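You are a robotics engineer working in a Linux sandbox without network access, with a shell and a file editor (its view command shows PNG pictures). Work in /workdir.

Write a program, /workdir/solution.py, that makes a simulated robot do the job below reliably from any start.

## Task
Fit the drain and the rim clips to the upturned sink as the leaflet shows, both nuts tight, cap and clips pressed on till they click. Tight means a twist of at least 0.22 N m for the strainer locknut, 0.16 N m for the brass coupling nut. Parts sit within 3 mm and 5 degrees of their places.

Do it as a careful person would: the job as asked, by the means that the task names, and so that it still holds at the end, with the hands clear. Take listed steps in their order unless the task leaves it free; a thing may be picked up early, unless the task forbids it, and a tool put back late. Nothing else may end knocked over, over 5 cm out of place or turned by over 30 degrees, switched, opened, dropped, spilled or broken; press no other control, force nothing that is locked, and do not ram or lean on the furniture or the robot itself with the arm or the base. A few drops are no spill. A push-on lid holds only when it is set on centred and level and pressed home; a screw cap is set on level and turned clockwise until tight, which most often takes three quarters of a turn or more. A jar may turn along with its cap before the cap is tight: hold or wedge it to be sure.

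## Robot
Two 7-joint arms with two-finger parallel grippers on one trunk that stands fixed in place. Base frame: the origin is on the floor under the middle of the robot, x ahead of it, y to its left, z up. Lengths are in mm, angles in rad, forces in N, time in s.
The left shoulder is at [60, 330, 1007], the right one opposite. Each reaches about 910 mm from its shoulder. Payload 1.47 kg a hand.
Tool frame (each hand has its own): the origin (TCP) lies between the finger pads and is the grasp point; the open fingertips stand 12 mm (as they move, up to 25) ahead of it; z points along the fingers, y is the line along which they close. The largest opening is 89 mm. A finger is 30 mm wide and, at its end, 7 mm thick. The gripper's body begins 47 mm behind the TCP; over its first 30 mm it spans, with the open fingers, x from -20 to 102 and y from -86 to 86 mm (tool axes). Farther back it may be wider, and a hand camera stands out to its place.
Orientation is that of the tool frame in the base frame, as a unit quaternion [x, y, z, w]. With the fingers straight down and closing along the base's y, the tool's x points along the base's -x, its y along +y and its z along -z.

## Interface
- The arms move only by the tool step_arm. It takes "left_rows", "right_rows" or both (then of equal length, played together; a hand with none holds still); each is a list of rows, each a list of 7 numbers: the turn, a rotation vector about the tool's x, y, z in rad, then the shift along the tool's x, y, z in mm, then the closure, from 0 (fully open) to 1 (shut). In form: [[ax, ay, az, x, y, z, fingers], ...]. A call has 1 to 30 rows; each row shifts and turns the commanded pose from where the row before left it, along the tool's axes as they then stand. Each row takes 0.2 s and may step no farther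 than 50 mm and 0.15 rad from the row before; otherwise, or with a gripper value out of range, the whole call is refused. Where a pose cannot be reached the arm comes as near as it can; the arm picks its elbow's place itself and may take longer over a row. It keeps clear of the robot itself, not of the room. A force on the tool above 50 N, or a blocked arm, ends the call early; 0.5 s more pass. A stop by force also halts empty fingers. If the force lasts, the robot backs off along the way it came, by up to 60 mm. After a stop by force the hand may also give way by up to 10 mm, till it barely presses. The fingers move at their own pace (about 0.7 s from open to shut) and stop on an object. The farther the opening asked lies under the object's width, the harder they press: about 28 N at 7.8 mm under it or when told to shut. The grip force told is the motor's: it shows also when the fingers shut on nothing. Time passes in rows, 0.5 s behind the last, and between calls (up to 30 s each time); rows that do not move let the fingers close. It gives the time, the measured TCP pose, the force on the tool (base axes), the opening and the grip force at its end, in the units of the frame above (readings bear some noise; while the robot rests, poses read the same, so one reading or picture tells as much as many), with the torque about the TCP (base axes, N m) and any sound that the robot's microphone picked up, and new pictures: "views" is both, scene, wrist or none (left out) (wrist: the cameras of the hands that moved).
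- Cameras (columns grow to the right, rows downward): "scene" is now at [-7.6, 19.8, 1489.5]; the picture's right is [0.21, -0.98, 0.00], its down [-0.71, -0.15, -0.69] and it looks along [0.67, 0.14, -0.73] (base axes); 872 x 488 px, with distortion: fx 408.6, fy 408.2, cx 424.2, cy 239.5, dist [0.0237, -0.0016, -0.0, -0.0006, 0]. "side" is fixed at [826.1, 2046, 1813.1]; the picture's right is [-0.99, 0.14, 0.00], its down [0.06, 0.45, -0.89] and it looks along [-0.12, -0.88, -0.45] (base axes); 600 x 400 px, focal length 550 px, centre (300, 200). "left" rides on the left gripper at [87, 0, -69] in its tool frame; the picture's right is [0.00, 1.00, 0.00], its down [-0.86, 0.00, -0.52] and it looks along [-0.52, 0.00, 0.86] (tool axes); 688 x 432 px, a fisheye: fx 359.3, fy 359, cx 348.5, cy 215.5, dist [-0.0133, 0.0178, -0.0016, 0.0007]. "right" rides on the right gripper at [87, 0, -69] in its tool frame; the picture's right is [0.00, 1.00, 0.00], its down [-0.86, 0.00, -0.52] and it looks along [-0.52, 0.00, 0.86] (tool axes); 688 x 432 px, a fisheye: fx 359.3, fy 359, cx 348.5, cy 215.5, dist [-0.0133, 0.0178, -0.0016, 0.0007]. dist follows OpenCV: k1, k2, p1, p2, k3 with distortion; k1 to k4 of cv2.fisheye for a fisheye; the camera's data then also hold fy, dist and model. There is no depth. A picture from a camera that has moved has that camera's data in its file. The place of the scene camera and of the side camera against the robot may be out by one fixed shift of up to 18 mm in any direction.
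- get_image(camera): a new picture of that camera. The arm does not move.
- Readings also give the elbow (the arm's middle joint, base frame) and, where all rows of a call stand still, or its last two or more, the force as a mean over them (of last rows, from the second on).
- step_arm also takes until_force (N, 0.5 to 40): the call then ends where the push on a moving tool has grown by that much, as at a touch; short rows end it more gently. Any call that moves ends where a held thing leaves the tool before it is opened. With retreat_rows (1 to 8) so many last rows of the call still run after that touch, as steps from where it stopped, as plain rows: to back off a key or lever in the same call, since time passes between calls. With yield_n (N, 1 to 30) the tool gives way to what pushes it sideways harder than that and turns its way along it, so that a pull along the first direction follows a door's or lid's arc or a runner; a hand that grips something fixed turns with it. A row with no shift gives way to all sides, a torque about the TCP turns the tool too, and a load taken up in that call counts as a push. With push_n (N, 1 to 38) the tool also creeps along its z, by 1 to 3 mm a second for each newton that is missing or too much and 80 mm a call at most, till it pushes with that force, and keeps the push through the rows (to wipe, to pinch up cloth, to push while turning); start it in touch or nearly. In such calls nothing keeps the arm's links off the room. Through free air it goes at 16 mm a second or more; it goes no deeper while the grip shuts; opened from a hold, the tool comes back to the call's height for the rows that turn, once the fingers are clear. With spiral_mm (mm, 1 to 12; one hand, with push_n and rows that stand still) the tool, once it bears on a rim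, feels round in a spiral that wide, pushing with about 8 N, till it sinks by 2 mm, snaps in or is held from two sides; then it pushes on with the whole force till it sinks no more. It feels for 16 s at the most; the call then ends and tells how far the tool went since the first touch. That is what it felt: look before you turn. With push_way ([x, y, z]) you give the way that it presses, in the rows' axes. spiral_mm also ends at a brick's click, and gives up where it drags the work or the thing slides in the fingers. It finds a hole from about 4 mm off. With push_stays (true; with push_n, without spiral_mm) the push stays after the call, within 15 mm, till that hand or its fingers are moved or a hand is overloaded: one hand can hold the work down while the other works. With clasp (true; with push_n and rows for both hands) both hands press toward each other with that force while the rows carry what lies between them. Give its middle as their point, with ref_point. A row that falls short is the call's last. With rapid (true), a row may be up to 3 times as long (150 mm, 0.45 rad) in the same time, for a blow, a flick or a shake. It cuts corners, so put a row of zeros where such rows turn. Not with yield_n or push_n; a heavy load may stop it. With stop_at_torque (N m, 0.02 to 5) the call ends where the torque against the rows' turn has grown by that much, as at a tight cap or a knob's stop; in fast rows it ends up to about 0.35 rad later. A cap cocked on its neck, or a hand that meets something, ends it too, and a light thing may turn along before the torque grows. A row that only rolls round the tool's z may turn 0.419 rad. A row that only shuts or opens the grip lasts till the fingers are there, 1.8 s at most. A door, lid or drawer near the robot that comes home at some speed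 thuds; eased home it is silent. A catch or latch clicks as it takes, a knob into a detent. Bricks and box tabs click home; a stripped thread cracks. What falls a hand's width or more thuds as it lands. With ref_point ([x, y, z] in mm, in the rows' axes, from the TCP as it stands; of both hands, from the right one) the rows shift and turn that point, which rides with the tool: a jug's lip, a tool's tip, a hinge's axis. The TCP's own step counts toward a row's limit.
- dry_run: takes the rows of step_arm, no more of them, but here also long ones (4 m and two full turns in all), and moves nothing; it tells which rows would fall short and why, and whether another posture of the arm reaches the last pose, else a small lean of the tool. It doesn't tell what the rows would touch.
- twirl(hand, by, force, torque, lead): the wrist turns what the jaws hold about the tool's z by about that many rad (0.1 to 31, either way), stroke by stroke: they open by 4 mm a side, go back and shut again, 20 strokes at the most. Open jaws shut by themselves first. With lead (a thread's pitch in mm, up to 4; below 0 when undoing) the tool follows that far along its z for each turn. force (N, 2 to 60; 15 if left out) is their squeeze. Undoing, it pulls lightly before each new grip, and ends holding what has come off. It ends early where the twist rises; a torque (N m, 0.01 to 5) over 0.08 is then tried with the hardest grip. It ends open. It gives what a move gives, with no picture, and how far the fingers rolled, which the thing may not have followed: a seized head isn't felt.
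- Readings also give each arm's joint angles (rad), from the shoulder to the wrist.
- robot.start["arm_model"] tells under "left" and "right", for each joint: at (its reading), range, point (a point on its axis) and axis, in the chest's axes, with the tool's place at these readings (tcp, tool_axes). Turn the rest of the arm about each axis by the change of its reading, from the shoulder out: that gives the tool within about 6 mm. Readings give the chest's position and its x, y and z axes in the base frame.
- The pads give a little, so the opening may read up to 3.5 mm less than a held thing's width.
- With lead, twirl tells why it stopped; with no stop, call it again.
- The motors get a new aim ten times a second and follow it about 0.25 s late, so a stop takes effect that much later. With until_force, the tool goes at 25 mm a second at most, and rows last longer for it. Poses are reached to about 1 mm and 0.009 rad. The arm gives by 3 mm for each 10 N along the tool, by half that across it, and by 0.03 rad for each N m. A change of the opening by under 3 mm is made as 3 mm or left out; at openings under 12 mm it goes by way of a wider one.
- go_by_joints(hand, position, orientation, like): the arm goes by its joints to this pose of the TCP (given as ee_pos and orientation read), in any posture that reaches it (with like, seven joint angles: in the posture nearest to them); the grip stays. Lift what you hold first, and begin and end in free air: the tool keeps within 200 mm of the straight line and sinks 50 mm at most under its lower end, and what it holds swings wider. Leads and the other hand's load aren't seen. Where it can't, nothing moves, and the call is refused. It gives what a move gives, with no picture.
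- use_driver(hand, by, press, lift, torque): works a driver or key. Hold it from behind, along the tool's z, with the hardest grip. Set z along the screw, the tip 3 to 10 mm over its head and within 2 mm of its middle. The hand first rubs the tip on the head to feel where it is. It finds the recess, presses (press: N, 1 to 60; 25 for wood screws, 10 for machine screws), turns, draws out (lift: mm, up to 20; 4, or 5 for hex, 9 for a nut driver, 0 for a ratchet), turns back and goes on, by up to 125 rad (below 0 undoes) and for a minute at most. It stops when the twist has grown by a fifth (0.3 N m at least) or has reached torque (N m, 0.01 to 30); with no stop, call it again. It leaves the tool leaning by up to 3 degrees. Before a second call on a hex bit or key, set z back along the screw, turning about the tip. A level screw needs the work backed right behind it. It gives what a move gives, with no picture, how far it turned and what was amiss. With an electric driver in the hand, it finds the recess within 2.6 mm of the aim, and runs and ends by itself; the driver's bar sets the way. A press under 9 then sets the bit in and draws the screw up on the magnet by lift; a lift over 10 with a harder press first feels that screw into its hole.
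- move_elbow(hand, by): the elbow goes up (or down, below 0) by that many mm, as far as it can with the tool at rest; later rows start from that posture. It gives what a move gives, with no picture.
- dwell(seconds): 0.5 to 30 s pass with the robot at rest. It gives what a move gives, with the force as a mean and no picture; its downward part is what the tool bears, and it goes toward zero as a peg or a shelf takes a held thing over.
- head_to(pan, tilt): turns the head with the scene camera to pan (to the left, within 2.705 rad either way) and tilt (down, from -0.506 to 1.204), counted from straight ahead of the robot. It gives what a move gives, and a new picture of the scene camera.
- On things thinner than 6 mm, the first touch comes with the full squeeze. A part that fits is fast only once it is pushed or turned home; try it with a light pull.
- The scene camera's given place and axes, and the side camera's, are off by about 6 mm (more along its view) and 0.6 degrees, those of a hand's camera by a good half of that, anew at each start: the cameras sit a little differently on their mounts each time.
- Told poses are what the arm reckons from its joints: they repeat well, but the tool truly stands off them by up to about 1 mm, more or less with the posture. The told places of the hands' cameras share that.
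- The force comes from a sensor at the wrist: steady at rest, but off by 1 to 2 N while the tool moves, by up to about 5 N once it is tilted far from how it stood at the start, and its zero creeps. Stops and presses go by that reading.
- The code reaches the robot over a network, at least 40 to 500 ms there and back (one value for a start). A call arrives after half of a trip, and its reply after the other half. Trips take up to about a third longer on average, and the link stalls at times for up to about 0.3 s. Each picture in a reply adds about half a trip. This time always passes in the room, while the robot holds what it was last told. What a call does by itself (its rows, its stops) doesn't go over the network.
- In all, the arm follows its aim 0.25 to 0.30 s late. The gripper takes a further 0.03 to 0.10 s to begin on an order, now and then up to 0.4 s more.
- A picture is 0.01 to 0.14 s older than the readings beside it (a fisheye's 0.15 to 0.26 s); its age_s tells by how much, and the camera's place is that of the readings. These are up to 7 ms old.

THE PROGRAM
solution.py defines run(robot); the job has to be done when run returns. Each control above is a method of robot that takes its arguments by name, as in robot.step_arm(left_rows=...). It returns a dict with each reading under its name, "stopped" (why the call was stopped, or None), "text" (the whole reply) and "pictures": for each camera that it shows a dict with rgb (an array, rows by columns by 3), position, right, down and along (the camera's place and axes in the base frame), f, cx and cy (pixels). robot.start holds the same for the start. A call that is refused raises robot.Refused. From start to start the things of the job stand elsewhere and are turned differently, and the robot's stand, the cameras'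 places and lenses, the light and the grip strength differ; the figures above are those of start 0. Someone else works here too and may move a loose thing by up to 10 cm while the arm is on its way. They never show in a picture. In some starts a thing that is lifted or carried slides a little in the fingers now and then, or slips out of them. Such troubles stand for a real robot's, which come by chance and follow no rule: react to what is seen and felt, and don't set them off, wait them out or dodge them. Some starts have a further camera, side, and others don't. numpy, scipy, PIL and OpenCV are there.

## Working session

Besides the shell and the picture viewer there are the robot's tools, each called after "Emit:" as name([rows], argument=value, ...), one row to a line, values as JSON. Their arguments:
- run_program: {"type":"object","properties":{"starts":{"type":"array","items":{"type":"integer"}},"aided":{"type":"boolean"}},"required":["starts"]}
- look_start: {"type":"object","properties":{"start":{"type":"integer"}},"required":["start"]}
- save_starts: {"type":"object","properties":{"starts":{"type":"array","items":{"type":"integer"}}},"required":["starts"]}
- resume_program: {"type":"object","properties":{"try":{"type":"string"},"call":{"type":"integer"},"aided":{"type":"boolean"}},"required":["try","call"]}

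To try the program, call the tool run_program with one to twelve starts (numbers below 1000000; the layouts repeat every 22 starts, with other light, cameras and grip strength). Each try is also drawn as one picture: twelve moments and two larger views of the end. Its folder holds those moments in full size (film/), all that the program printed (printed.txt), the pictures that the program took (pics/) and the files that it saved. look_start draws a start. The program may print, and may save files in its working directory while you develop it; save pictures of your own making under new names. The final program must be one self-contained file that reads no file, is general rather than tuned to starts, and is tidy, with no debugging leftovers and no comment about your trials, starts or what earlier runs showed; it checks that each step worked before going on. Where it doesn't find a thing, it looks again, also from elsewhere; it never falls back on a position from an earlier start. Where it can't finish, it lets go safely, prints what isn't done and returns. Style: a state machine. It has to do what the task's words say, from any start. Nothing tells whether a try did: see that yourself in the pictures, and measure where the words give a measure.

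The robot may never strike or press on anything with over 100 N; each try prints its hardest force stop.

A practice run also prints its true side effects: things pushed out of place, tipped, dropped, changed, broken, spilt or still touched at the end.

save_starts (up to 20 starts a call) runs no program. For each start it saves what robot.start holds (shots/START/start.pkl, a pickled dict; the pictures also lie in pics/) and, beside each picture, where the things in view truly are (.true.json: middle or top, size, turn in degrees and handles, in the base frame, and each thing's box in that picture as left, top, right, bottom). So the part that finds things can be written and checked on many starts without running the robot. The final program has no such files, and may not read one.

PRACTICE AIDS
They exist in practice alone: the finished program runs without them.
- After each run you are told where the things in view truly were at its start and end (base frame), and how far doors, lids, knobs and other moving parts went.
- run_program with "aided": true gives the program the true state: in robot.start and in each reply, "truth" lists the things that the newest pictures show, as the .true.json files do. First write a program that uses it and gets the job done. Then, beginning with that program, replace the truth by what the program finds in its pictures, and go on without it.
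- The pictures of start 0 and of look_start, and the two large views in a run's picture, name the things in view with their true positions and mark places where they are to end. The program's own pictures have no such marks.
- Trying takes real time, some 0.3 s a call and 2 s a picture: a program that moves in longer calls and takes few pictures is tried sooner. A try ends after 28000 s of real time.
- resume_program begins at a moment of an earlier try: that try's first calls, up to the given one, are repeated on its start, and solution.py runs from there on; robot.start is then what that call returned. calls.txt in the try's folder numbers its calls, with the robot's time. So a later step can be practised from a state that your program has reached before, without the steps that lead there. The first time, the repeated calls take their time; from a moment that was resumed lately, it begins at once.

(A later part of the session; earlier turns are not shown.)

```bash
cd /workdir && cat src/s5.py
```

```text
# ---------------------------------------------------------------- the job

MOST_SETBACKS, MOST_STATES = 12, 160    # for one part

# Where to try a part that does not go on: ahead of the hand, where the camera is less sure, and aside.
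RIM_TAPS = sorted((np.array([ahead + aside % 2 / 2, 0.9 * aside, 0])
                   for ahead in range(-4, 4) for aside in range(-2, 3)),
                  key=lambda tap: np.hypot(0.6 * tap[0], tap[1]))[:21]
TAB_TAPS = [ahead * X for ahead in (0, -0.7, 0.7, -1.4, 1.4, -2.1, 2.1, -2.8, 2.8)]


@dataclass(eq=False)
class Step:
    """One part to be fitted."""
    kind: Kind
    hand: str
    home: np.ndarray      # its pose in the sink's frame
    placed: bool = False  # whether it was let go of at its place
    fast: bool = False    # whether it has been felt or heard to be fast
    lost: bool = False    # whether its last setback was a fall
    presses: int = 0      # how often it has been pressed since
    setbacks: int = 0
    searches: int = 0
    states: int = 0


class Job:
    """The state machine. A state is a method that does its part and returns the next state."""

    def __init__(self, robot):
        self.robot = robot
        self.arms = {hand: Arm(robot, hand) for hand in ("left", "right")}
        self.steps = [Step(kind, kind.hand, pose(kind.home * Z)) for kind in DRAIN_PARTS]
        self.steps += [Step(CLIP, "left" if tab[1] > 0 else "right", pose(tab)) for tab in TABS]
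        self.scene = Scene(pose([710, 130, BOARD_TOP]))
        self.arm = self.arms["left"]    # the arm at work
        self.part = None                # the loose part that it is after
        self.hold = None                # how it will grip that
        self.staging = None             # the pose to which it moves that first, if any
        self.clicks = 0                 # how many clicks had been heard when it was gripped

    @property
    def step(self):
        return self.steps[0]

    @property
    def place(self):
        return self.scene.sink @ self.step.home

    def clicks_heard(self):
        return sum(arm.clicks for arm in self.arms.values())

    def run(self):
        state = self.locate
        while state:
            try:
                state = self.watched(state())
            except (Trouble, self.robot.Refused) as trouble:
                state = self.after(trouble, state)

    def watched(self, state):
        """Keeps a step from going round in circles."""
        if self.steps:
            self.step.states += 1
            if self.step.states > MOST_STATES and state not in (self.finish, self.report, None):
                return self.give_up
        return state

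    def after(self, trouble, state):
        """The state that follows a setback."""
        print(f"{self.step.kind.name if self.steps else 'end'}, {state.__name__}: {trouble}")
        if state == self.finish:
            return self.report
        if state == self.give_up or not self.steps:
            return self.finish
        self.step.setbacks += 1
        self.step.lost = isinstance(trouble, Dropped)
        if self.step.lost:
            self.step.placed = length((self.arm.at - self.place)[:2, 3]) < 60
        if self.step.setbacks > MOST_SETBACKS:
            return self.give_up
        return self.locate if state == self.locate else self.recover

    # ---- moving about

    def parking(self, arm):
        place = apply(self.scene.board, [-200, 430 * arm.side, 270])
        return pose(place, tool_axes(arm.bearing(place), 30 * DEG))

    def travel(self, arm, goal):
        """Takes an arm over everything to a pose. Tells whether it got there."""
        if not arm.follow(Relief(self.scene).route(arm, arm.within_reach(goal))):
            raise Trouble(arm.stopped)
        return arm.is_there()

    def unwind(self, arm, below):
        """Brings an arm into an easy posture, high over a pose."""
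        top = max(at[2, 3] + solid.skin(50)[:, 2].max() for shape, at in self.scene.assembly()
                  for solid in shape.solids)
        high = shifted(below, max(top + 115 - below[2, 3], 0) * Z)
        if self.travel(arm, arm.within_reach(high, 170)):
            arm.swing_to(arm.within_reach(high, 15))

    def go(self, arm, goal):
        if not self.travel(arm, goal) or (arm.is_wound_up() and not arm.held):
            self.unwind(arm, goal)
            if not self.travel(arm, goal):
                raise Trouble("the arm fell short")

    def park(self, arm):
        if not arm.parked:
            self.go(arm, self.parking(arm))
            arm.parked = True

    def take_turn(self, hand):
        """Gets the other arm out of the way."""
        for arm in self.arms.values():
            if arm.hand != hand:
                self.arm = arm
                self.park(arm)
        self.arm = self.arms[hand]
        return self.arm

    def clear(self, tool):
        """A pose, raised as far as the gripper needs."""
        rise = Relief(self.scene).lift(tool, self.arm.gap, WIDEST * (1 - self.arm.closure))
        return shifted(tool, max(rise + 1, 0) * Z)

    def stance(self, tool):
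        """Where the tool is when it holds the step's part at its place, from its pose in the part's frame."""
        seat = best_seat(self.arm, Relief(self.scene), self.step.kind, tool, self.place)
        if seat is None:
            raise Trouble("the hand cannot get to its place")
        return seat @ tool

    # ---- finding things

    def locate(self):
        """Finds the sink, and with it the board."""
        left, right = self.arms.values()
        right.swing_to(self.parking(right))
        for across in (0, 200, -150):
            left.swing_to(outlook(apply(self.scene.board, across * Y), 0, 31 * DEG, 380))
            sink = find_sink([left.look()])
            if sink is not None:
                self.scene, right.parked = Scene(sink), True
                return self.begin
        raise Trouble("the sink is not in sight")

    def begin(self):
        """Starts on the next part."""
        if not self.steps:
            return self.finish
        return self.plan if self.scene.loose and not self.arms[self.step.hand].parked else self.search

    def outlooks(self):
        """Where to look for a part, the likeliest places first: (hand, target, tilt, distance)."""
        side = self.arms[self.step.hand].side
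        spots = [(-10, 270, 31, 380), (-50, 350, 15, 340), (-10, 0, 31, 400), (-150, 160, 10, 340),
                 (120, 250, 45, 380), (-10, -270, 31, 380), (-150, -160, 10, 340), (120, -250, 45, 380),
                 (-20, 540, 31, 380), (-20, -540, 31, 380)]
        return [("left" if y * side >= 0 else "right", apply(self.scene.board, [x, y * side, 0]), tilt, distance)
                for x, y, tilt, distance in spots]

    def search(self):
        """Looks over the bench, from one place after another, until the part is seen."""
        step, outlooks = self.step, self.outlooks()
        if step.searches >= 2 * len(outlooks):
            return self.give_up
        hand, target, tilt, distance = outlooks[step.searches % len(outlooks)]
        step.searches += 1
        arm = self.take_turn(hand)
        arm.open_to(WIDEST)
        self.go(arm, outlook(target, 0, tilt * DEG, distance))
        view, astray = arm.look(), step.setbacks > 0 or step.searches > 1
        kinds = [kind for kind in DRAIN_PARTS + [CLIP] if any(s.kind is kind for s in self.steps)]
        self.scene.survey(view, [k for k in kinds if k.hand in (hand, "")], self.scene.sites(hand), False)
        if astray:
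            self.scene.survey(view, [step.kind], self.scene.sites(), True)
        if self.candidates():
            return self.plan
        return self.inspect if step.searches % len(outlooks) == 3 else self.search

    def candidates(self):
        """The loose parts that could serve for this step. Clips stay on their side while they can."""
        parts = [part for part in self.scene.loose if part.kind is self.step.kind]
        if self.step.kind is not CLIP:
            return sorted(parts, key=lambda part: -part.score)[:1]
        side = self.arms[self.step.hand].side
        near = [part for part in parts if apply(inverse(self.scene.board), part.middle)[1] * side > 0]
        return near or (parts if self.step.searches > 5 else [])

    # ---- fetching

    def choose(self, parts):
        """Settles on one of some parts and on a hold, or on moving it to where one can be had."""
        fitter = self.arms[self.step.hand]
        reliefs = {part: Relief(self.scene, part) for part in parts}
        holds = {part: best_hold(fitter, reliefs[part], fitting_grips(part.kind), part.at) for part in parts}
        for part in sorted(parts, key=lambda p: (p.score < SURE, p.tries, holds[p].cost if holds[p] else 99)):
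            carriers = sorted(self.arms.values(), key=lambda arm: arm is not fitter)
            way = (fitter, holds[part], None) if holds[part] else plan_shift(
                self.scene, reliefs[part], part, carriers, fitter)
            if way:
                arm, self.hold, self.staging = way
                self.part = part
                return self.take_turn(arm.hand)
        return None

    def plan(self):
        parts = self.candidates()
        if not parts:
            return self.search
        if self.choose(parts):
            return self.approach
        self.part = min(parts, key=lambda part: part.tries)
        arm = self.take_turn(self.step.hand)
        arm.open_to(WIDEST)
        self.go(arm, self.clear(outlook(self.part.middle, arm.bearing(self.part.middle), 35 * DEG, 230)))
        self.study()
        if self.choose([self.part]):
            return self.approach
        self.part.tries += 1
        raise Trouble("there is no way to get hold of it")

    def study(self):
        """Takes a close look at the part that the arm is after."""
        seen = self.scene.study(self.arm.look(), self.part)
        if seen is None:
            self.scene.loose.remove(self.part)
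            raise Trouble("it is not where it was seen")
        self.part.at, self.part.score = seen.at, seen.score

    def approach(self):
        """Brings the open fingers before the part, and looks again till it lies as expected."""
        for _ in range(4):
            arm, tool = self.arm, self.part.at @ self.hold.grip.tool
            arm.open_to(self.hold.opening)
            self.go(arm, approach_to(tool))
            self.study()
            same = hold(arm, Relief(self.scene, self.part), self.hold.wish, self.part.at)
            if same and is_near(tool, self.part.at @ same.grip.tool):
                self.hold = same
                return self.grasp
            if not self.choose([self.part]):
                break
            if self.arm is arm and is_near(tool, self.part.at @ self.hold.grip.tool):
                return self.grasp
        self.part.tries += 1
        raise Trouble("its pose is not clear")

    def grasp(self):
        arm, part, grip = self.arm, self.part, self.hold.grip
        tool = part.at @ grip.tool
        arm.open_to(self.hold.opening)
        arm.move(approach_to(tool))
        arm.bring(np.zeros(3), approach_to(tool)[:3, 3])
        try:
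            if arm.feel(shifted(tool, (arm.aim - approach_to(tool))[:3, 3]), 5) > 3:
                raise Trouble("something is in the way of the fingers")
            arm.shut(grip.width)
        except Trouble:
            arm.let_go(self.hold.opening)
            arm.withdraw(approach_to(arm.at))
            raise
        self.scene.loose.remove(part)
        self.clicks, self.step.placed, self.step.presses = self.clicks_heard(), False, 0
        short = apply(inverse(tool), arm.at[:3, 3]) * [1, 0, 1]
        arm.held, arm.width = Part(part.kind, shifted(inverse(grip.tool), -short)), grip.width
        return self.carry if self.staging is None else self.set_down

    def set_down(self):
        """Puts the held part where it can be gripped anew, or else back where it was."""
        arm, part = self.arm, self.part
        if self.staging is None:
            part.tries += 1
        else:
            part.at = self.staging
        tool = part.at @ inverse(arm.held.at)
        self.go(arm, shifted(tool, 20 * Z))
        arm.feel(shifted(tool, -3 * Z), 3)
        arm.let_go(arm.width + 10)
        self.scene.loose.append(part)
        arm.withdraw(approach_to(arm.at))
        return self.plan

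    # ---- setting on

    def hover(self):
        """The tool pose that holds the part upright just over its place."""
        kind = self.step.kind
        try:
            return shifted(self.stance(inverse(self.arm.held.at)), (kind.entry - kind.home + 4) * Z)
        except Trouble:
            self.staging = self.part.at
            raise

    def take_aim(self, doubt):
        """Measures the part in the hand and its place in one picture. Returns how far they were off."""
        arm, step, view = self.arm, self.step, self.arm.look()
        before = view.tool @ arm.held.at
        seen = find_in_hand(view, step.kind, before)
        if seen is None:
            raise Trouble("it cannot be made out in the fingers")
        arm.held.at = inverse(view.tool) @ seen.at
        if not self.scene.sight(view, step.kind, step.home, doubt, [(step.kind.shape, seen.at)]) and doubt > 1:
            raise Trouble("its place cannot be made out")
        return np.linalg.norm(apply(seen.at, step.kind.skin) - apply(before, step.kind.skin), axis=1).max()

    def carry(self):
        """Takes the part to where the camera sees both it and its place."""
        hover = self.hover()
        ahead = turn(tool_angles(hover)[0] * Z) @ X
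        self.go(self.arm, self.clear(shifted(hover, 12 * Z - self.step.kind.stand_off * ahead)))
        self.take_aim(3)
        return self.align

    def align(self):
        """Holds the part just over its place, and makes sure that it has not slid meanwhile."""
        arm = self.arm
        for _ in range(4):
            hover = self.hover()
            if arm.feel(hover, 8) > 3:
                raise Trouble("something is in its way")
            if not arm.is_there():
                self.go(arm, hover)
            if self.take_aim(0.6) < 2.5:
                arm.move(self.hover())
                return self.insert
        raise Trouble("it keeps sliding in the fingers")

    def insert(self):
        """Lowers the part. Where it comes to bear too high, tries again a little to the side."""
        arm, kind = self.arm, self.step.kind
        foot, centre = arm.held.at[:3, 3], self.place[:3, 3] - kind.home * Z
        sag = apply(arm.aim, foot)[2] - apply(arm.aim @ arm.held.at, kind.skin)[:, 2].min()
        centre[2] += 0 if kind.is_round else sag
        level, spot, ends = kind.entry + 3, centre, []
        taps, ahead = RIM_TAPS if kind.is_round else TAB_TAPS, turn(tool_angles(arm.aim)[0] * Z)
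        while kind is not GASKET and len(ends) < len(taps):
            offset = ahead @ taps[len(ends)] * (1.3 if kind is CAP else 1)
            arm.bring(foot, spot + offset + level * Z)
            arm.feel(shifted(arm.aim, (kind.home - level - 2) * Z), 5 if kind in (CAP, CLIP) else 3.5)
            if kind is TAILPIECE:
                arm.press(19, apply(arm.at, foot)[2] - self.place[2, 3] - 1)
            end = apply(arm.at, foot)[2] - centre[2]
            if end < kind.deep or (kind is WASHER and ends and end < max(ends) - 1.8):
                return self.release
            if ends and end < min(ends) - 6:
                spot, ends = spot + offset, []
            ends.append(end)
            level = end + 2.5
            arm.shift((level - apply(arm.aim, foot)[2] + centre[2]) * Z)
        if kind is GASKET:
            arm.bring(foot, centre + kind.deep * Z)
            return self.release
        raise Trouble("it does not go on")

    def release(self):
        arm = self.arm
        arm.move(arm.at)
        self.step.placed = True
        arm.let_go(arm.width + 12)
        arm.withdraw(shifted(arm.at, 15 * Z) if self.step.kind is GASKET else approach_to(arm.at))
        return self.inspect

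    # ---- fastening

    def look_at_place(self):
        """The step's part as it sits on its place, or None if two pictures don't show it."""
        step, kind = self.step, self.step.kind
        arm = self.take_turn("left" if kind is BRASS_NUT else step.hand)
        arm.open_to(WIDEST)
        tool = approach_to(self.stance(fitting_grips(FIBRE if kind is GASKET else kind)[0].tool))
        for back in (0, 30):
            self.go(arm, self.clear(tool @ pose(-back * (X + Z))))
            view = arm.look()
            if kind in (GASKET, FIBRE, LOCKNUT):
                self.scene.sight(view, kind, step.home, 1.5)
            part = self.scene.on_place(view, kind, step.home)
            if part:
                return part
        return None

    def inspect(self):
        """Looks at the part on its place, and decides what is left to do about it."""
        step, kind, part = self.step, self.step.kind, self.look_at_place()
        step.placed = part is not None
        if part is None:
            step.fast = False
            return self.search
        offset = (part.at - self.place)[:3, 3]
        if kind in (CAP, CLIP) and self.clicks_heard() > self.clicks:
            step.fast = True
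        is_on = step.fast or offset[2] < kind.deep - kind.home
        if (slant(part.at) > (20 if kind is GASKET else 10) * DEG or length(offset[:2]) > (7 if is_on else 4)
                or (kind is WASHER and offset[2] > 2.2) or (step.presses > 1 and not step.fast)):
            step.placed = step.fast = False
            self.scene.loose.append(part)
            raise Trouble("it sits askew")
        if step.fast or kind is WASHER or (kind in (FIBRE, TAILPIECE) and offset[2] < 1.8):
            step.fast = False
            if offset[2] > 3.5 or slant(part.at) > 10 * DEG:
                raise Trouble("it is not home")
            print(f"{kind.name} fitted")
            self.scene.fitted.append(Part(kind, self.steps.pop(0).home))
            return self.begin
        self.part = part
        return {GASKET: self.press_ring, FIBRE: self.press_ring, LOCKNUT: self.wind_locknut,
                BRASS_NUT: self.wind_nut}.get(kind, self.press_home)

    def press_ring(self):
        """Pushes a ring down the drain with a fingertip on either side."""
        arm, kind, gap = self.arm, self.step.kind, 53.5
        tips, top = tip_of(gap) * Z, self.place[:3, 3] + kind.height * Z
        tool = pose(top + tips, tool_axes(arm.bearing(top), 0))
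        over = shifted(tool, (self.part.at[2, 3] - self.place[2, 3] + 8) * Z)
        arm.open_to(gap)
        arm.move(over)
        arm.bring(tips, apply(over, tips))
        arm.feel(shifted(arm.aim, (tool - over)[:3, 3] - 3 * Z))
        self.shove(tool)
        left = arm.at[2, 3] - tip_of(arm.gap) - top[2]
        arm.open_to(70)
        arm.withdraw(shifted(tool, (DRAIN_TOP - kind.home) * Z))
        self.step.fast = abs(left) < 2
        if not self.step.fast:
            raise Trouble("it does not go down")
        return self.inspect

    def wind_locknut(self):
        arm, width = self.arm, 2 * LOCKNUT.radius
        home = pose(self.place[:3, 3] + (tip_of(width) + 3) * Z, tool_axes(arm.bearing(self.place[:3, 3]), 0))
        tool = shifted(home, max(self.part.at[2, 3] - self.place[2, 3], 0) * Z)
        arm.open_to(width + 14)
        over = shifted(tool, 15 * Z)
        arm.move(over)
        arm.bring(np.zeros(3), over[:3, 3])
        arm.feel(shifted(arm.aim, -15 * Z))
        arm.shut(width)
        while not self.step.fast and arm.at[2, 3] > home[2, 3] - 2.5:
            left = (arm.at[2, 3] - home[2, 3] + 3) * np.pi
            arm.read(self.robot.twirl(hand=arm.hand, by=min(max(left, 5), 31), force=20, torque=0.3, lead=2),
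                     restart=True)
            if arm.stopped:
                arm.shut(width)
                arm.follow([turned(arm.aim, -0.05 * row * Z, arm.aim[:3, 3]) for row in range(1, 13)],
                           stop_at_torque=0.33)
                self.step.fast = "torque" in (arm.stopped or "")
                break
        arm.move(arm.at)
        arm.let_go(width + 14)
        arm.withdraw(approach_to(arm.at))
        if not self.step.fast:
            raise Trouble("it is not tight yet")
        return self.inspect

    def wind_nut(self):
        """Turns the coupling nut from the side, stroke by stroke, as the tailpiece stands over it."""
        arm, width, centre = self.arm, 2 * BRASS_NUT.radius, 13 * Z
        axis = np.append(self.part.at[:2, 3], self.place[2, 3] + 11.5)
        bearing, height = arm.bearing(axis), max(self.part.at[2, 3] - self.place[2, 3], 0)

        def at(twist, height):
            return pose(axis + height * Z, tool_axes(bearing + twist, 60 * DEG)) @ pose(-centre)

        def sweep(twist, height, pace, **options):
            ends = [[arm.twist(arm.aim @ pose(centre)), apply(arm.aim, centre)[2] - axis[2]], [twist, height]]
            count = int(abs(twist - ends[0][0]) / pace) + 2
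            arm.follow([at(*station) for station in np.linspace(*ends, count)[1:]], centre, **options)
        arm.open_to(width + 14)
        self.go(arm, approach_to(at(0, height)))
        if arm.feel(at(0, height)) > 3:
            raise Trouble("something is in the way of the fingers")
        stops = 0
        for _ in range(18):
            first, last = (20 * DEG, -25 * DEG) if stops else (72 * DEG, -73 * DEG)
            sweep(first, height, 0.36, rapid=True)
            if not arm.is_there():
                break
            arm.shut(width)
            height = max(height - (first - last) / np.pi, 0)
            sweep(last, height, 0.05 if stops else 0.14, stop_at_torque=0.33)
            stops = stops + 1 if "torque" in (arm.stopped or "") else 0
            arm.let_go(width + 14)
            if stops == 2:
                break
        sweep(0, height, 0.14)
        arm.withdraw(approach_to(arm.at))
        self.step.fast = stops == 2
        if not self.step.fast:
            raise Trouble("it is not tight yet")
        return self.inspect

    def press_home(self):
        """Presses on the top of the tailpiece, the cap or a clip with the fingertips."""
        arm, kind, part = self.arm, self.step.kind, self.part
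        gap, top = 27 if kind.is_round else 0, apply(part.at, kind.height * Z)
        self.scene.fitted.append(Part(kind, inverse(self.scene.sink) @ part.at))
        try:
            tool = best_press(arm, Relief(self.scene), top, gap)
            if tool is None:
                raise Trouble("the hand cannot get at it")
            arm.open_to(gap)
            self.go(arm, shifted(tool, 10 * Z))
        finally:
            self.scene.fitted.pop()
        edge, clicks = apply(inverse(tool), top), arm.clicks
        self.step.presses += 1
        arm.bring(edge, top + 8 * Z)
        arm.feel(shifted(arm.aim, -16 * Z), 3)
        left = apply(arm.at, edge)[2] - self.place[2, 3] - kind.height
        way = arm.press(26, left - 0.5 if kind is TAILPIECE else left + 3)
        if arm.clicks == clicks and (kind is not TAILPIECE or
                                     apply(arm.at, edge)[2] > self.place[2, 3] + kind.height + 1):
            arm.push(38, way)
        left = apply(arm.at, edge)[2] - self.place[2, 3] - kind.height
        arm.withdraw(shifted(tool, 15 * Z))
        self.step.fast = left < 1.5 if kind is TAILPIECE else arm.clicks > clicks
        if not self.step.fast:
            raise Trouble("it does not go home")
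        return self.inspect

    # ---- setbacks and the end

    def recover(self):
        """Lets things settle, then goes on from what the hand still holds."""
        arm = self.arm
        arm.aim = arm.at
        arm.wait(5)
        if arm.held:
            return self.carry if self.staging is None and self.step.setbacks % 3 else self.set_down
        arm.let_go(min(arm.gap + 12, WIDEST))
        self.step.searches = 0
        if self.step.placed:
            return self.inspect
        return self.search if self.step.lost else self.plan

    def give_up(self):
        if self.arm.held:
            self.staging = None
            self.set_down()
        return self.finish

    def finish(self):
        for arm in self.arms.values():
            if not arm.parked:
                arm.let_go(min(arm.gap + 12, WIDEST))
            self.park(arm)
        return self.report

    def report(self):
        names = [step.kind.name for step in self.steps]
        print("Not done: " + ", ".join(names) if names else "All parts are fitted.")


def run(robot):
    Job(robot).run()
```

```bash
cd /workdir && cat src/s2.py src/s3.py
```

```text
# ---------------------------------------------------------------- pictures

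# Ranges of brightness, red over green and green over blue: logarithms, against the wood's.
COLOURS = {"black": ((-9, -0.55), (-0.4, 0.15), (-0.6, 0.15)),
           "red": ((-0.9, 0.4), (0.25, 9), (-0.3, 0.5)),
           "orange": ((-0.8, 0.8), (0.18, 9), (0.0, 9)),
           "brass": ((-1.0, 0.9), (-0.13, 0.18), (0.12, 9)),
           "steel": ((-0.8, 9), (-0.35, -0.08), (-0.6, -0.15)),
           "slate": ((-1.0, 0.15), (-0.35, -0.08), (-0.6, -0.15)),
           "dim": ((-9, -0.25), (-0.4, 0.3), (-0.6, 0.5))}
SOFTNESS = (0.15, 0.06, 0.08)
BINS = 8    # edge directions told apart


class View:
    """One picture of a hand's fisheye camera, with the place it was taken from."""

    def __init__(self, picture, tool, gap, mount):
        self.picture, self.tool, self.gap = picture, tool, gap
        self.image = picture["rgb"].astype(np.float32)
        self.size = np.array(self.image.shape[1::-1])
        self.focal = np.array([picture["f"], picture.get("fy", picture["f"])])
        self.centre = np.array([picture["cx"], picture["cy"]])
        self.gripper = (Shape(finger_boxes(gap - 1) + finger_boxes(gap + 2) + link_boxes(gap)), tool)
        self.maps = {}
        self.set_mount(mount)

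    def set_mount(self, mount):
        self.eye = apply(self.tool, CAMERA_PLACE + mount[:3])
        self.axes = self.tool[:3, :3] @ turn(mount[3:]) @ CAMERA_AXES

    def bend(self, angle):
        k, square = self.picture["dist"], angle ** 2
        return 1 + square * (k[0] + square * (k[1] + square * (k[2] + square * k[3])))

    def project(self, points):
        local = (points - self.eye) @ self.axes
        radius = np.hypot(local[..., 0], local[..., 1]) + 1e-9
        angle = np.minimum(np.arctan2(radius, local[..., 2]), 1.5)
        return local[..., :2] * (angle * self.bend(angle) / radius)[..., None] * self.focal + self.centre

    def ray(self, pixel):
        offset = (pixel - self.centre) / self.focal
        angle = length(offset)
        for _ in range(4):
            angle = length(offset) / self.bend(angle)
        return self.axes @ np.append(unit(offset) * np.sin(angle), np.cos(angle))

    def sees(self, points, things):
        pixels = self.project(points)
        seen = ((pixels > 6) & (pixels < self.size - 7)).all(-1)
        for shape, at in [self.gripper, *things]:
            back = inverse(at)
            seen &= ~shape.hides(apply(back, self.eye), apply(back, points))
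        return seen

    def outline(self, shape, at, others=()):
        """The points of a shape's outline that are in sight, and their tangents."""
        rows = shape.outline(apply(inverse(at), self.eye))
        points, tangents = apply(at, rows[:, :3]), rows[:, 3:] @ at[:3, :3].T
        seen = self.sees(points, [(shape, at), *others])
        seen &= np.linalg.norm(np.cross(tangents, unit(points - self.eye)), axis=1) > 0.3
        return points[seen], tangents[seen]

    def patches(self, shape, at, others=()):
        """For each colour, the points that face the camera and should show it."""
        eye = apply(inverse(at), self.eye)
        for name, points in shape.colours.items():
            points = apply(at, points[shape.distance(points + unit(eye - points)) > 0.35])
            yield name, points[self.sees(points, [(shape, at), *others])]

    def normals(self, points, tangents):
        pixels = self.project(points)
        along = unit(self.project(points + 0.1 * tangents) - pixels)
        return pixels, along @ np.array([[0, -1], [1, 0]])

    def edges_near(self, points, tangents, width, rising=False):
        """The nearest clear edge across each point: its pixel, the normal and its contrast."""
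        pixels, normals = self.normals(points, tangents)
        steps = np.arange(-width - 2, width + 2.01, 0.5)
        across = pixels[:, None] + steps[:, None] * normals[:, None]
        profile = 0
        for along in (-1, 0, 1):
            at = (across + along * normals[:, None, ::-1] * [-1, 1]).astype(np.float32)
            profile = profile + cv2.remap(self.image, at[..., 0], at[..., 1], cv2.INTER_LINEAR) / 3
        slope = 2 * gaussian_filter1d(profile, 1.4, axis=1, order=1)
        slope = slope.mean(2) if rising else np.sqrt((slope ** 2).mean(2))
        before, here, after = slope[:, 3:-5], slope[:, 4:-4], slope[:, 5:-3]
        peaks = here * (here >= before) * (here >= after)
        best = np.arange(len(points)), (peaks * np.exp(-0.5 * (steps[4:-4] / width) ** 2)).argmax(1)
        curve = np.minimum(before[best] - 2 * here[best] + after[best], -1e-6)
        offset = steps[4 + best[1]] + 0.25 * np.clip((before[best] - after[best]) / curve, -2, 2)
        contrast = peaks[best] / np.sqrt(profile.mean(2)[best[0], best[1] + 4] + 12)
        return pixels + offset[:, None] * normals, normals, np.clip(contrast / 0.45 - 0.25, 0, 1)

    def colour(self, name):
        """For each pixel, how well it fits a colour."""
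        if "tones" not in self.maps:
            red, green, blue = np.log(cv2.GaussianBlur(self.image, (0, 0), 0.8) + 12).transpose(2, 0, 1)
            tones = np.stack([(red + green + blue) / 3, red - green, green - blue], -1)
            warm = tones[(tones[..., 1] + tones[..., 2] > 0.3) & (tones[..., 0] > 4)]
            self.maps["tones"] = tones - (np.median(warm, 0) if len(warm) else [4.7, 0.2, 0.25])
        if name not in self.maps:
            low, high = np.transpose(COLOURS[name])
            inside = np.minimum(self.maps["tones"] - low, high - self.maps["tones"]) / SOFTNESS
            self.maps[name] = np.clip(0.5 + 0.5 * inside, 0, 1).min(-1).astype(np.float32)
        return self.maps[name]

    def layers(self, scale):
        """Edge strength by direction, then the colours, in a picture shrunk by scale."""
        if scale not in self.maps:
            def shrink(image):
                return cv2.GaussianBlur(image, (0, 0), 0.6 * scale)[::scale, ::scale]
            down, right = np.gradient(np.log(shrink(self.image) + 25), axis=(0, 1))
            slopes = [np.sqrt(((right * np.cos(a) + down * np.sin(a)) ** 2).mean(2))
                      for a in np.arange(BINS) * np.pi / BINS]
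            lines = [np.maximum(slopes[i] - slopes[i - BINS // 2], 0) for i in range(BINS)]
            lines = [cv2.GaussianBlur((s ** 2 / (s ** 2 + 0.04 ** 2)).astype(np.float32), (0, 0), 0.6)
                     for s in lines]
            self.maps[scale] = np.stack(lines + [shrink(self.colour(name)) for name in COLOURS])
        return self.maps[scale]

    def slide(self, shape, at, reach, others=(), normal=Z, scale=None):
        """Moves a shape in a plane, by up to reach, to where it fits best: (score, pose)."""
        points, tangents = self.outline(shape, at, others)
        if len(points) < 12:
            return 0.0, at
        middle = points.mean(0)
        zoom = self.focal[0] / length(middle - self.eye)
        scale = scale or int(np.clip(round(zoom), 1, 3))
        half = int(np.ceil(reach * zoom / scale))
        if (scale, half) not in self.maps:
            padded = np.pad(self.layers(scale), ((0, 0), (half, half), (half, half)))
            self.maps[scale, half] = sliding_window_view(padded, (2 * half + 1,) * 2, (1, 2))
        windows = self.maps[scale, half]

        def total(layer, pixels):
            columns, rows = np.round(pixels / scale).astype(int).T
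            return windows[layer, rows, columns].sum(0)
        pixels, normals = self.normals(points, tangents)
        bins = np.round(np.arctan2(normals[:, 1], normals[:, 0]) * BINS / np.pi).astype(int) % BINS
        score = total(bins, pixels) / (len(pixels) + 6)
        patches = [(BINS + list(COLOURS).index(name), self.project(spots))
                   for name, spots in self.patches(shape, at, others) if len(spots)]
        if patches:
            score *= 0.3 + 0.7 * sum(total(*p) for p in patches) / sum(len(p[1]) for p in patches)
        row, column = np.unravel_index(score.argmax(), score.shape)
        ray = self.ray(self.project(middle) + scale * np.array([column - half, row - half]))
        target = self.eye + ray * ((middle - self.eye) @ normal) / (ray @ normal)
        return float(score.max()), shifted(at, target - middle)

    def support(self, shape, at, others=()):
        """How much of a shape's outline, and of its colour, the picture bears out."""
        points, tangents = self.outline(shape, at, others)
        if len(points) < 8:
            return 0.0, 0.0
        found, _, contrast = self.edges_near(points, tangents, 2.5)
        miss = np.linalg.norm(found - self.project(points), axis=1)
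        slack = 0.9 + 0.25 * self.focal[0] / length(points.mean(0) - self.eye)
        tints = [self.colour(name)[tuple(np.round(self.project(spots)).astype(int).T[::-1])]
                 for name, spots in self.patches(shape, at, others) if len(spots)]
        return (float((contrast * np.exp(-0.5 * (miss / slack) ** 2)).sum() / (len(points) + 4)),
                float(np.concatenate(tints).mean()) if tints else 1.0)

    def score(self, shape, at, others=()):
        edges, colour = self.support(shape, at, others)
        return edges * (0.3 + 0.7 * colour)


def descend(misses, state, spread, weights, scale):
    """Robust Gauss-Newton steps on a state that is expected near zero, within spread."""
    for _ in range(3):
        miss = misses(state)
        slopes = np.stack([(misses(state + 1e-3 * step) - miss) / 1e-3 for step in np.diag(spread)], 1)
        weighted = slopes.T * (weights / (1 + (miss / scale) ** 2))
        state = state - spread * np.linalg.solve(weighted @ slopes + np.eye(len(state)),
                                                 weighted @ miss + state / spread)
    return state


def find_mount(view):
    """How the camera sits on the hand, from where it sees the open fingers."""
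    rows = finger_outline(view.gap)
    points, tangents = apply(view.tool, rows[:, :3]), rows[:, 3:] @ view.tool[:3, :3].T
    mount, spread = np.zeros(6), np.array([10, 10, 10, 0.008, 0.008, 0.008])
    for width in (26, 20, 12, 6, 3, 2):
        view.set_mount(mount)
        found, normals, contrast = view.edges_near(points, tangents, width, rising=True)

        def misses(state):
            view.set_mount(state)
            return ((view.project(points) - found) * normals).sum(1)
        mount = descend(misses, mount, spread, 6 * contrast, max(0.5, width / 5))
    return mount


def refine(views, shape, start, spread, others=(), prior=None, pivot=None, axes=np.eye(3),
           rest=None, widths=(4, 3, 2, 2)):
    """Fits a shape's pose to the edges in some views.

    spread tells how far it may be from prior (or from start): along axes, in mm, and about
    them, in degrees. rest gives a pose's height over what carries it, which should be nil.
    """
    prior = start if prior is None else prior
    pivot = prior[:3, 3] if pivot is None else pivot
    spread = np.multiply(spread, [1, 1, 1, DEG, DEG, DEG])
    change = start @ inverse(prior)
    state = np.concatenate([(apply(change, pivot) - pivot) @ axes, turn_of(change) @ axes])

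    def placed(state):
        return shifted(turned(prior, axes @ state[3:], pivot), axes @ state[:3])
    for width in widths:
        at, matches = placed(state), []
        for view in views:
            points, tangents = view.outline(shape, at, others)
            if len(points):
                matches.append((view, apply(inverse(at), points), *view.edges_near(points, tangents, width)))
        if not matches:
            break

        def misses(state):
            at = placed(state)
            return np.concatenate([((view.project(apply(at, local)) - found) * normals).sum(1)
                                   for view, local, found, normals, _ in matches]
                                  + [[0.1 * rest(at) if rest else 0.0]])
        weights = np.concatenate([0.5 * match[-1] for match in matches] + [[600.0]])
        state = descend(misses, state, spread, weights, width / 3)
    return placed(state)


# ---------------------------------------------------------------- what is where

FOUND = 0.36    # the least score at which a fitted shape counts as seen
SURE = 0.55     # and where the edges of the sink could pass for it


@dataclass(eq=False)
class Part:
    kind: Kind
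    at: np.ndarray
    score: float = 1.0
    tries: int = 0    # how often it had to be put back

    @property
    def middle(self):
        return apply(self.at, self.kind.middle)


def find_sink(views):
    """The sink's pose, wherever it stands on the bench, or None."""
    guesses = [view.slide(SINK, pose([x, y, BOARD_TOP], turn(yaw * DEG * Z)), 30, scale=2)
               for view, x, y, yaw in product(views, range(620, 830, 50), range(-150, 400, 50),
                                              range(-9, 10, 3))]
    guesses.sort(key=lambda guess: -guess[0])
    fits = [refine(views, SINK, at, [9, 9, 0.01, 0.01, 0.01, 2], widths=(6, 4, 3, 2))
            for _, at in guesses[:8]]
    scores = [np.mean([view.score(SINK, at) for view in views]) for at in fits]
    return fits[np.argmax(scores)] if max(scores) > FOUND else None


class Scene:
    """The board, the sink with what has been fitted to it, and the loose parts."""

    def __init__(self, sink):
        self.board, self.sink = sink, sink
        self.fitted = []    # parts, with their poses in the sink's frame
        self.loose = []

    def assembly(self):
        return [(SINK, self.sink)] + [(p.kind.shape, self.sink @ p.at) for p in self.fitted]

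    def ground(self, points):
        """The least and the greatest height of whatever may carry a part at these points."""
        local = np.clip(apply(inverse(self.board), points)[:, :2], GRID[0, 0], GRID[-1, -1])
        return GROUND[tuple(np.round(local - GRID[0, 0]).astype(int).T)].T

    def height_over_ground(self, kind, at):
        points = apply(at, kind.skin)
        most, least = (points[:, 2] - self.ground(points)).min(1)
        return np.clip(0, least, most)

    def settled(self, kind, place, axes):
        at = pose(place - axes @ kind.middle, axes)
        return shifted(at, -self.height_over_ground(kind, at) * Z)

    def leans(self, kind, place):
        """The turns by which a part may lie off the level, where the ground has steps."""
        around = np.concatenate([circle(share * kind.reach, 0, 3)[:, :3] for share in (0.5, 1, 1.3)])
        if np.ptp(self.ground(place + around)) < 2:
            return []
        return [angle * DEG * way for angle in (14, 28) for way in circle(1, 0, 1)[:, :3]]

    def sites(self, hand=None):
        """Places to search: on one hand's side of the sink or, with none, everywhere."""
        across = np.arange(165, 560, 30)
        rows = {"left": across, "right": -across}.get(hand, np.arange(-600, 601, 30))
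        return apply(self.board, [(x, y, 0) for x in range(-180, 215, 30) for y in rows])

    def spot(self, view, kind, sites, tipped=True):
        """The likeliest poses of a part near some sites, best first."""
        guesses, others = [], self.assembly()
        tint = cv2.blur(view.colour(next(iter(kind.shape.colours))), (15, 15))
        tint = cv2.dilate(tint, np.ones((41, 41), np.uint8))
        tops = sites * [1, 1, 0] + (self.ground(sites)[0] + kind.height / 2)[:, None] * Z
        for site in tops[view.sees(tops + Z * kind.height / 2, [])]:
            if tint[tuple(view.project(site).astype(int)[::-1])] > 0.12:
                fits = [view.slide(kind.shape, self.settled(kind, site, axes), 20)
                        for axes in ways_to_lie(kind, tipped)]
                guesses += sorted(fits, key=lambda fit: -fit[0])[:2]
        guesses.sort(key=lambda guess: -guess[0])
        parts = [self.fit(view, kind, at, others) for score, at in guesses[:16] if score > 0.15]
        return distinct(parts, 18)

    def fit(self, view, kind, at, others, lean=0.3):
        """Fits a resting part to a view, letting it lean by some degrees."""
        for _ in range(2):
            ray = unit(apply(at, kind.middle) - view.eye)
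            at = shifted(at, -ray * np.clip(self.height_over_ground(kind, at), -15, 15) / ray[2])
        at = view.slide(kind.shape, at, 4, others)[1]
        at = refine([view], kind.shape, at, [4, 4, 4, lean, lean, 8], others, pivot=apply(at, kind.middle),
                    rest=lambda at: self.height_over_ground(kind, at))
        return Part(kind, at, view.score(kind.shape, at, others))

    def study(self, view, part):
        """The pose of a part in a close view, however it lies, or None if it isn't there."""
        kind, place = part.kind, part.middle
        others = self.assembly() + [(p.kind.shape, p.at) for p in self.loose if p is not part]

        def best_of(leans, freedom):
            fits = [view.slide(kind.shape, self.settled(kind, place, turn(lean) @ axes), 12, others)
                    for lean, axes in product(leans, ways_to_lie(kind))]
            fits.sort(key=lambda fit: -fit[0])
            return [self.fit(view, kind, at, others, freedom) for _, at in fits[:10]]

        def evidence(found):
            edges = len(view.outline(kind.shape, found.at, others)[0])
            return (found.score - 0.05 * (found in leaning) - 0.2) * np.sqrt(edges)
        leaning = best_of(self.leans(kind, place), 8)
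        best = max(best_of([0 * Z], 0.3) + leaning, key=evidence)
        return Part(kind, kind.spun_like(best.at, part.at), best.score) if best.score > FOUND else None

    def survey(self, view, kinds, sites, tipped):
        """Renews the list of loose parts, as far as a view shows them."""
        others = self.assembly()
        self.loose = [p for p in self.loose if not view.sees(p.middle[None], others)[0]
                      or view.score(p.kind.shape, p.at, others) > 0.6 * FOUND]
        for kind in kinds:
            for part in self.spot(view, kind, sites, tipped)[:4 if kind is CLIP else 1]:
                rivals = [p for p in self.loose if overlap(p, part)]
                if part.score > FOUND and all(outdoes(part, p) for p in rivals):
                    self.loose = [p for p in self.loose if p not in rivals] + [part]

    def sight(self, view, kind, home, doubt, others=()):
        """Corrects the sink's pose, known within doubt, by what a part goes onto. Tells if that is seen."""
        shape, before = landmark(kind, home[:3, 3]), self.sink
        pivot, spread = apply(before, home[:3, 3]), [doubt, doubt, 0.5, 0.01, 0.01, 0.01]
        starts, fits = [before], []
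        if doubt > 1.5:
            yaws, spread[5] = ([0], 0.01) if kind.is_round else (np.arange(-2, 2.1, 0.5), 1.5)
            starts = [view.slide(shape, turned(before, yaw * DEG * Z, pivot), 2 * doubt,
                                 [*self.assembly(), *others], scale=1)[1] for yaw in yaws]
        for at in starts:
            for widths in ((3, 2), (2, 2)):
                self.sink = at
                at = refine([view], shape, at, spread, [*self.assembly(), *others], before, pivot, widths=widths)
            fits.append((view.score(shape, at, [*self.assembly(), *others]), at))
        score, at = max(fits, key=lambda fit: fit[0])
        self.sink = shifted(at, (before[2, 3] - at[2, 3]) * Z) if score > FOUND else before
        if doubt > 1.5 and not self.fitted:
            self.board = self.sink
        return score > FOUND

    def on_place(self, view, kind, home):
        """A part that sits on its place, however far down and however askew, or None."""
        others, place = self.assembly(), self.sink @ home
        upright = [shifted(place, rise * Z) for rise in spaced(0, kind.entry - kind.home, 2)]
        askew = [shifted(turned(place, tilt * DEG * way, apply(place, kind.middle)), rise * Z)
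                 for rise in spaced(0, kind.entry - kind.home + 6, 5)
                 for way in circle(1, 0, 0.8)[:, :3] for tilt in (14, 28)]
        for guesses, reach, spread in ((upright, 2.5, [1, 1, 4, 3, 3, 2]), (askew, 9, [5, 5, 4, 8, 8, 5])):
            fits = [(*view.slide(kind.shape, at, reach, others), at) for at in guesses]
            fits.sort(key=lambda fit: -fit[0])
            poses = [refine([view], kind.shape, start, spread, others, prior, apply(prior, kind.middle))
                     for _, start, prior in fits[:5]]
            best = max((Part(kind, at, view.score(kind.shape, at, others)) for at in poses),
                       key=lambda part: part.score)
            if best.score > SURE:
                return best
        return None


def overlap(part, other):
    return any(a.kind.shape.distance(apply(inverse(a.at) @ b.at, b.kind.skin)).min() < -0.5
               or length((a.middle - b.middle)[:2]) < 15 for a, b in ((part, other), (other, part)))


def outdoes(part, rival):
    """Of two fits in one place, a ring or a tube counts for more than a clip, whose edges are few."""
    return part.kind is rival.kind or (part.score + 0.2 * part.kind.is_round
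                                       > rival.score + 0.2 * rival.kind.is_round)


def ways_to_lie(kind, tipped=True):
    """The orientations in which a part can rest on level ground."""
    headings = [turn(yaw * DEG * Z) for yaw in range(0, 360, 15)]
    if not kind.is_round:
        return headings[:12] + [h @ turn(90 * DEG * axis) for h in headings for axis in (X, Y)]
    return [h @ turn(angle * DEG * X) for angle in (kind.rests if tipped else (0,))
            for h in (headings if angle == 90 else headings[:1])]


def distinct(parts, apart):
    """The best of those parts that claim the same place, best first."""
    kept = []
    for part in sorted(parts, key=lambda part: -part.score):
        if all(length((part.middle - other.middle)[:2]) > apart for other in kept):
            kept.append(part)
    return kept


def find_in_hand(view, kind, expected):
    """The pose of a held part, which may have slid or swung between the pads, or None."""
    axes, pads = view.tool[:3, :3], view.tool[:3, 3] + 10 * view.tool[:3, 2]
    sight = unit(apply(expected, kind.middle) - view.eye)

    def fit(start, spread):
        at = refine([view], kind.shape, start, spread, prior=expected, pivot=pads, axes=axes)
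        return Part(kind, at, view.score(kind.shape, at))
    firm = fit(view.slide(kind.shape, expected, 2.5, normal=Z, scale=1)[1], [1, 1, 1, 0.5, 0.5, 0.5])
    guesses = [view.slide(kind.shape, shifted(turned(expected, swing * DEG * axes[:, 1], pads), depth * sight),
                          12, normal=sight, scale=2)
               for swing, depth in product(range(-24, 25, 4), range(-9, 13, 3))]
    guesses.sort(key=lambda guess: -guess[0])
    slid = max((fit(at, [8, 1.5, 8, 1.5, 12, 1.5]) for _, at in guesses[:4]), key=lambda part: part.score)
    best = slid if slid.score > firm.score + 0.04 else firm
    return best if best.score > FOUND else None
```

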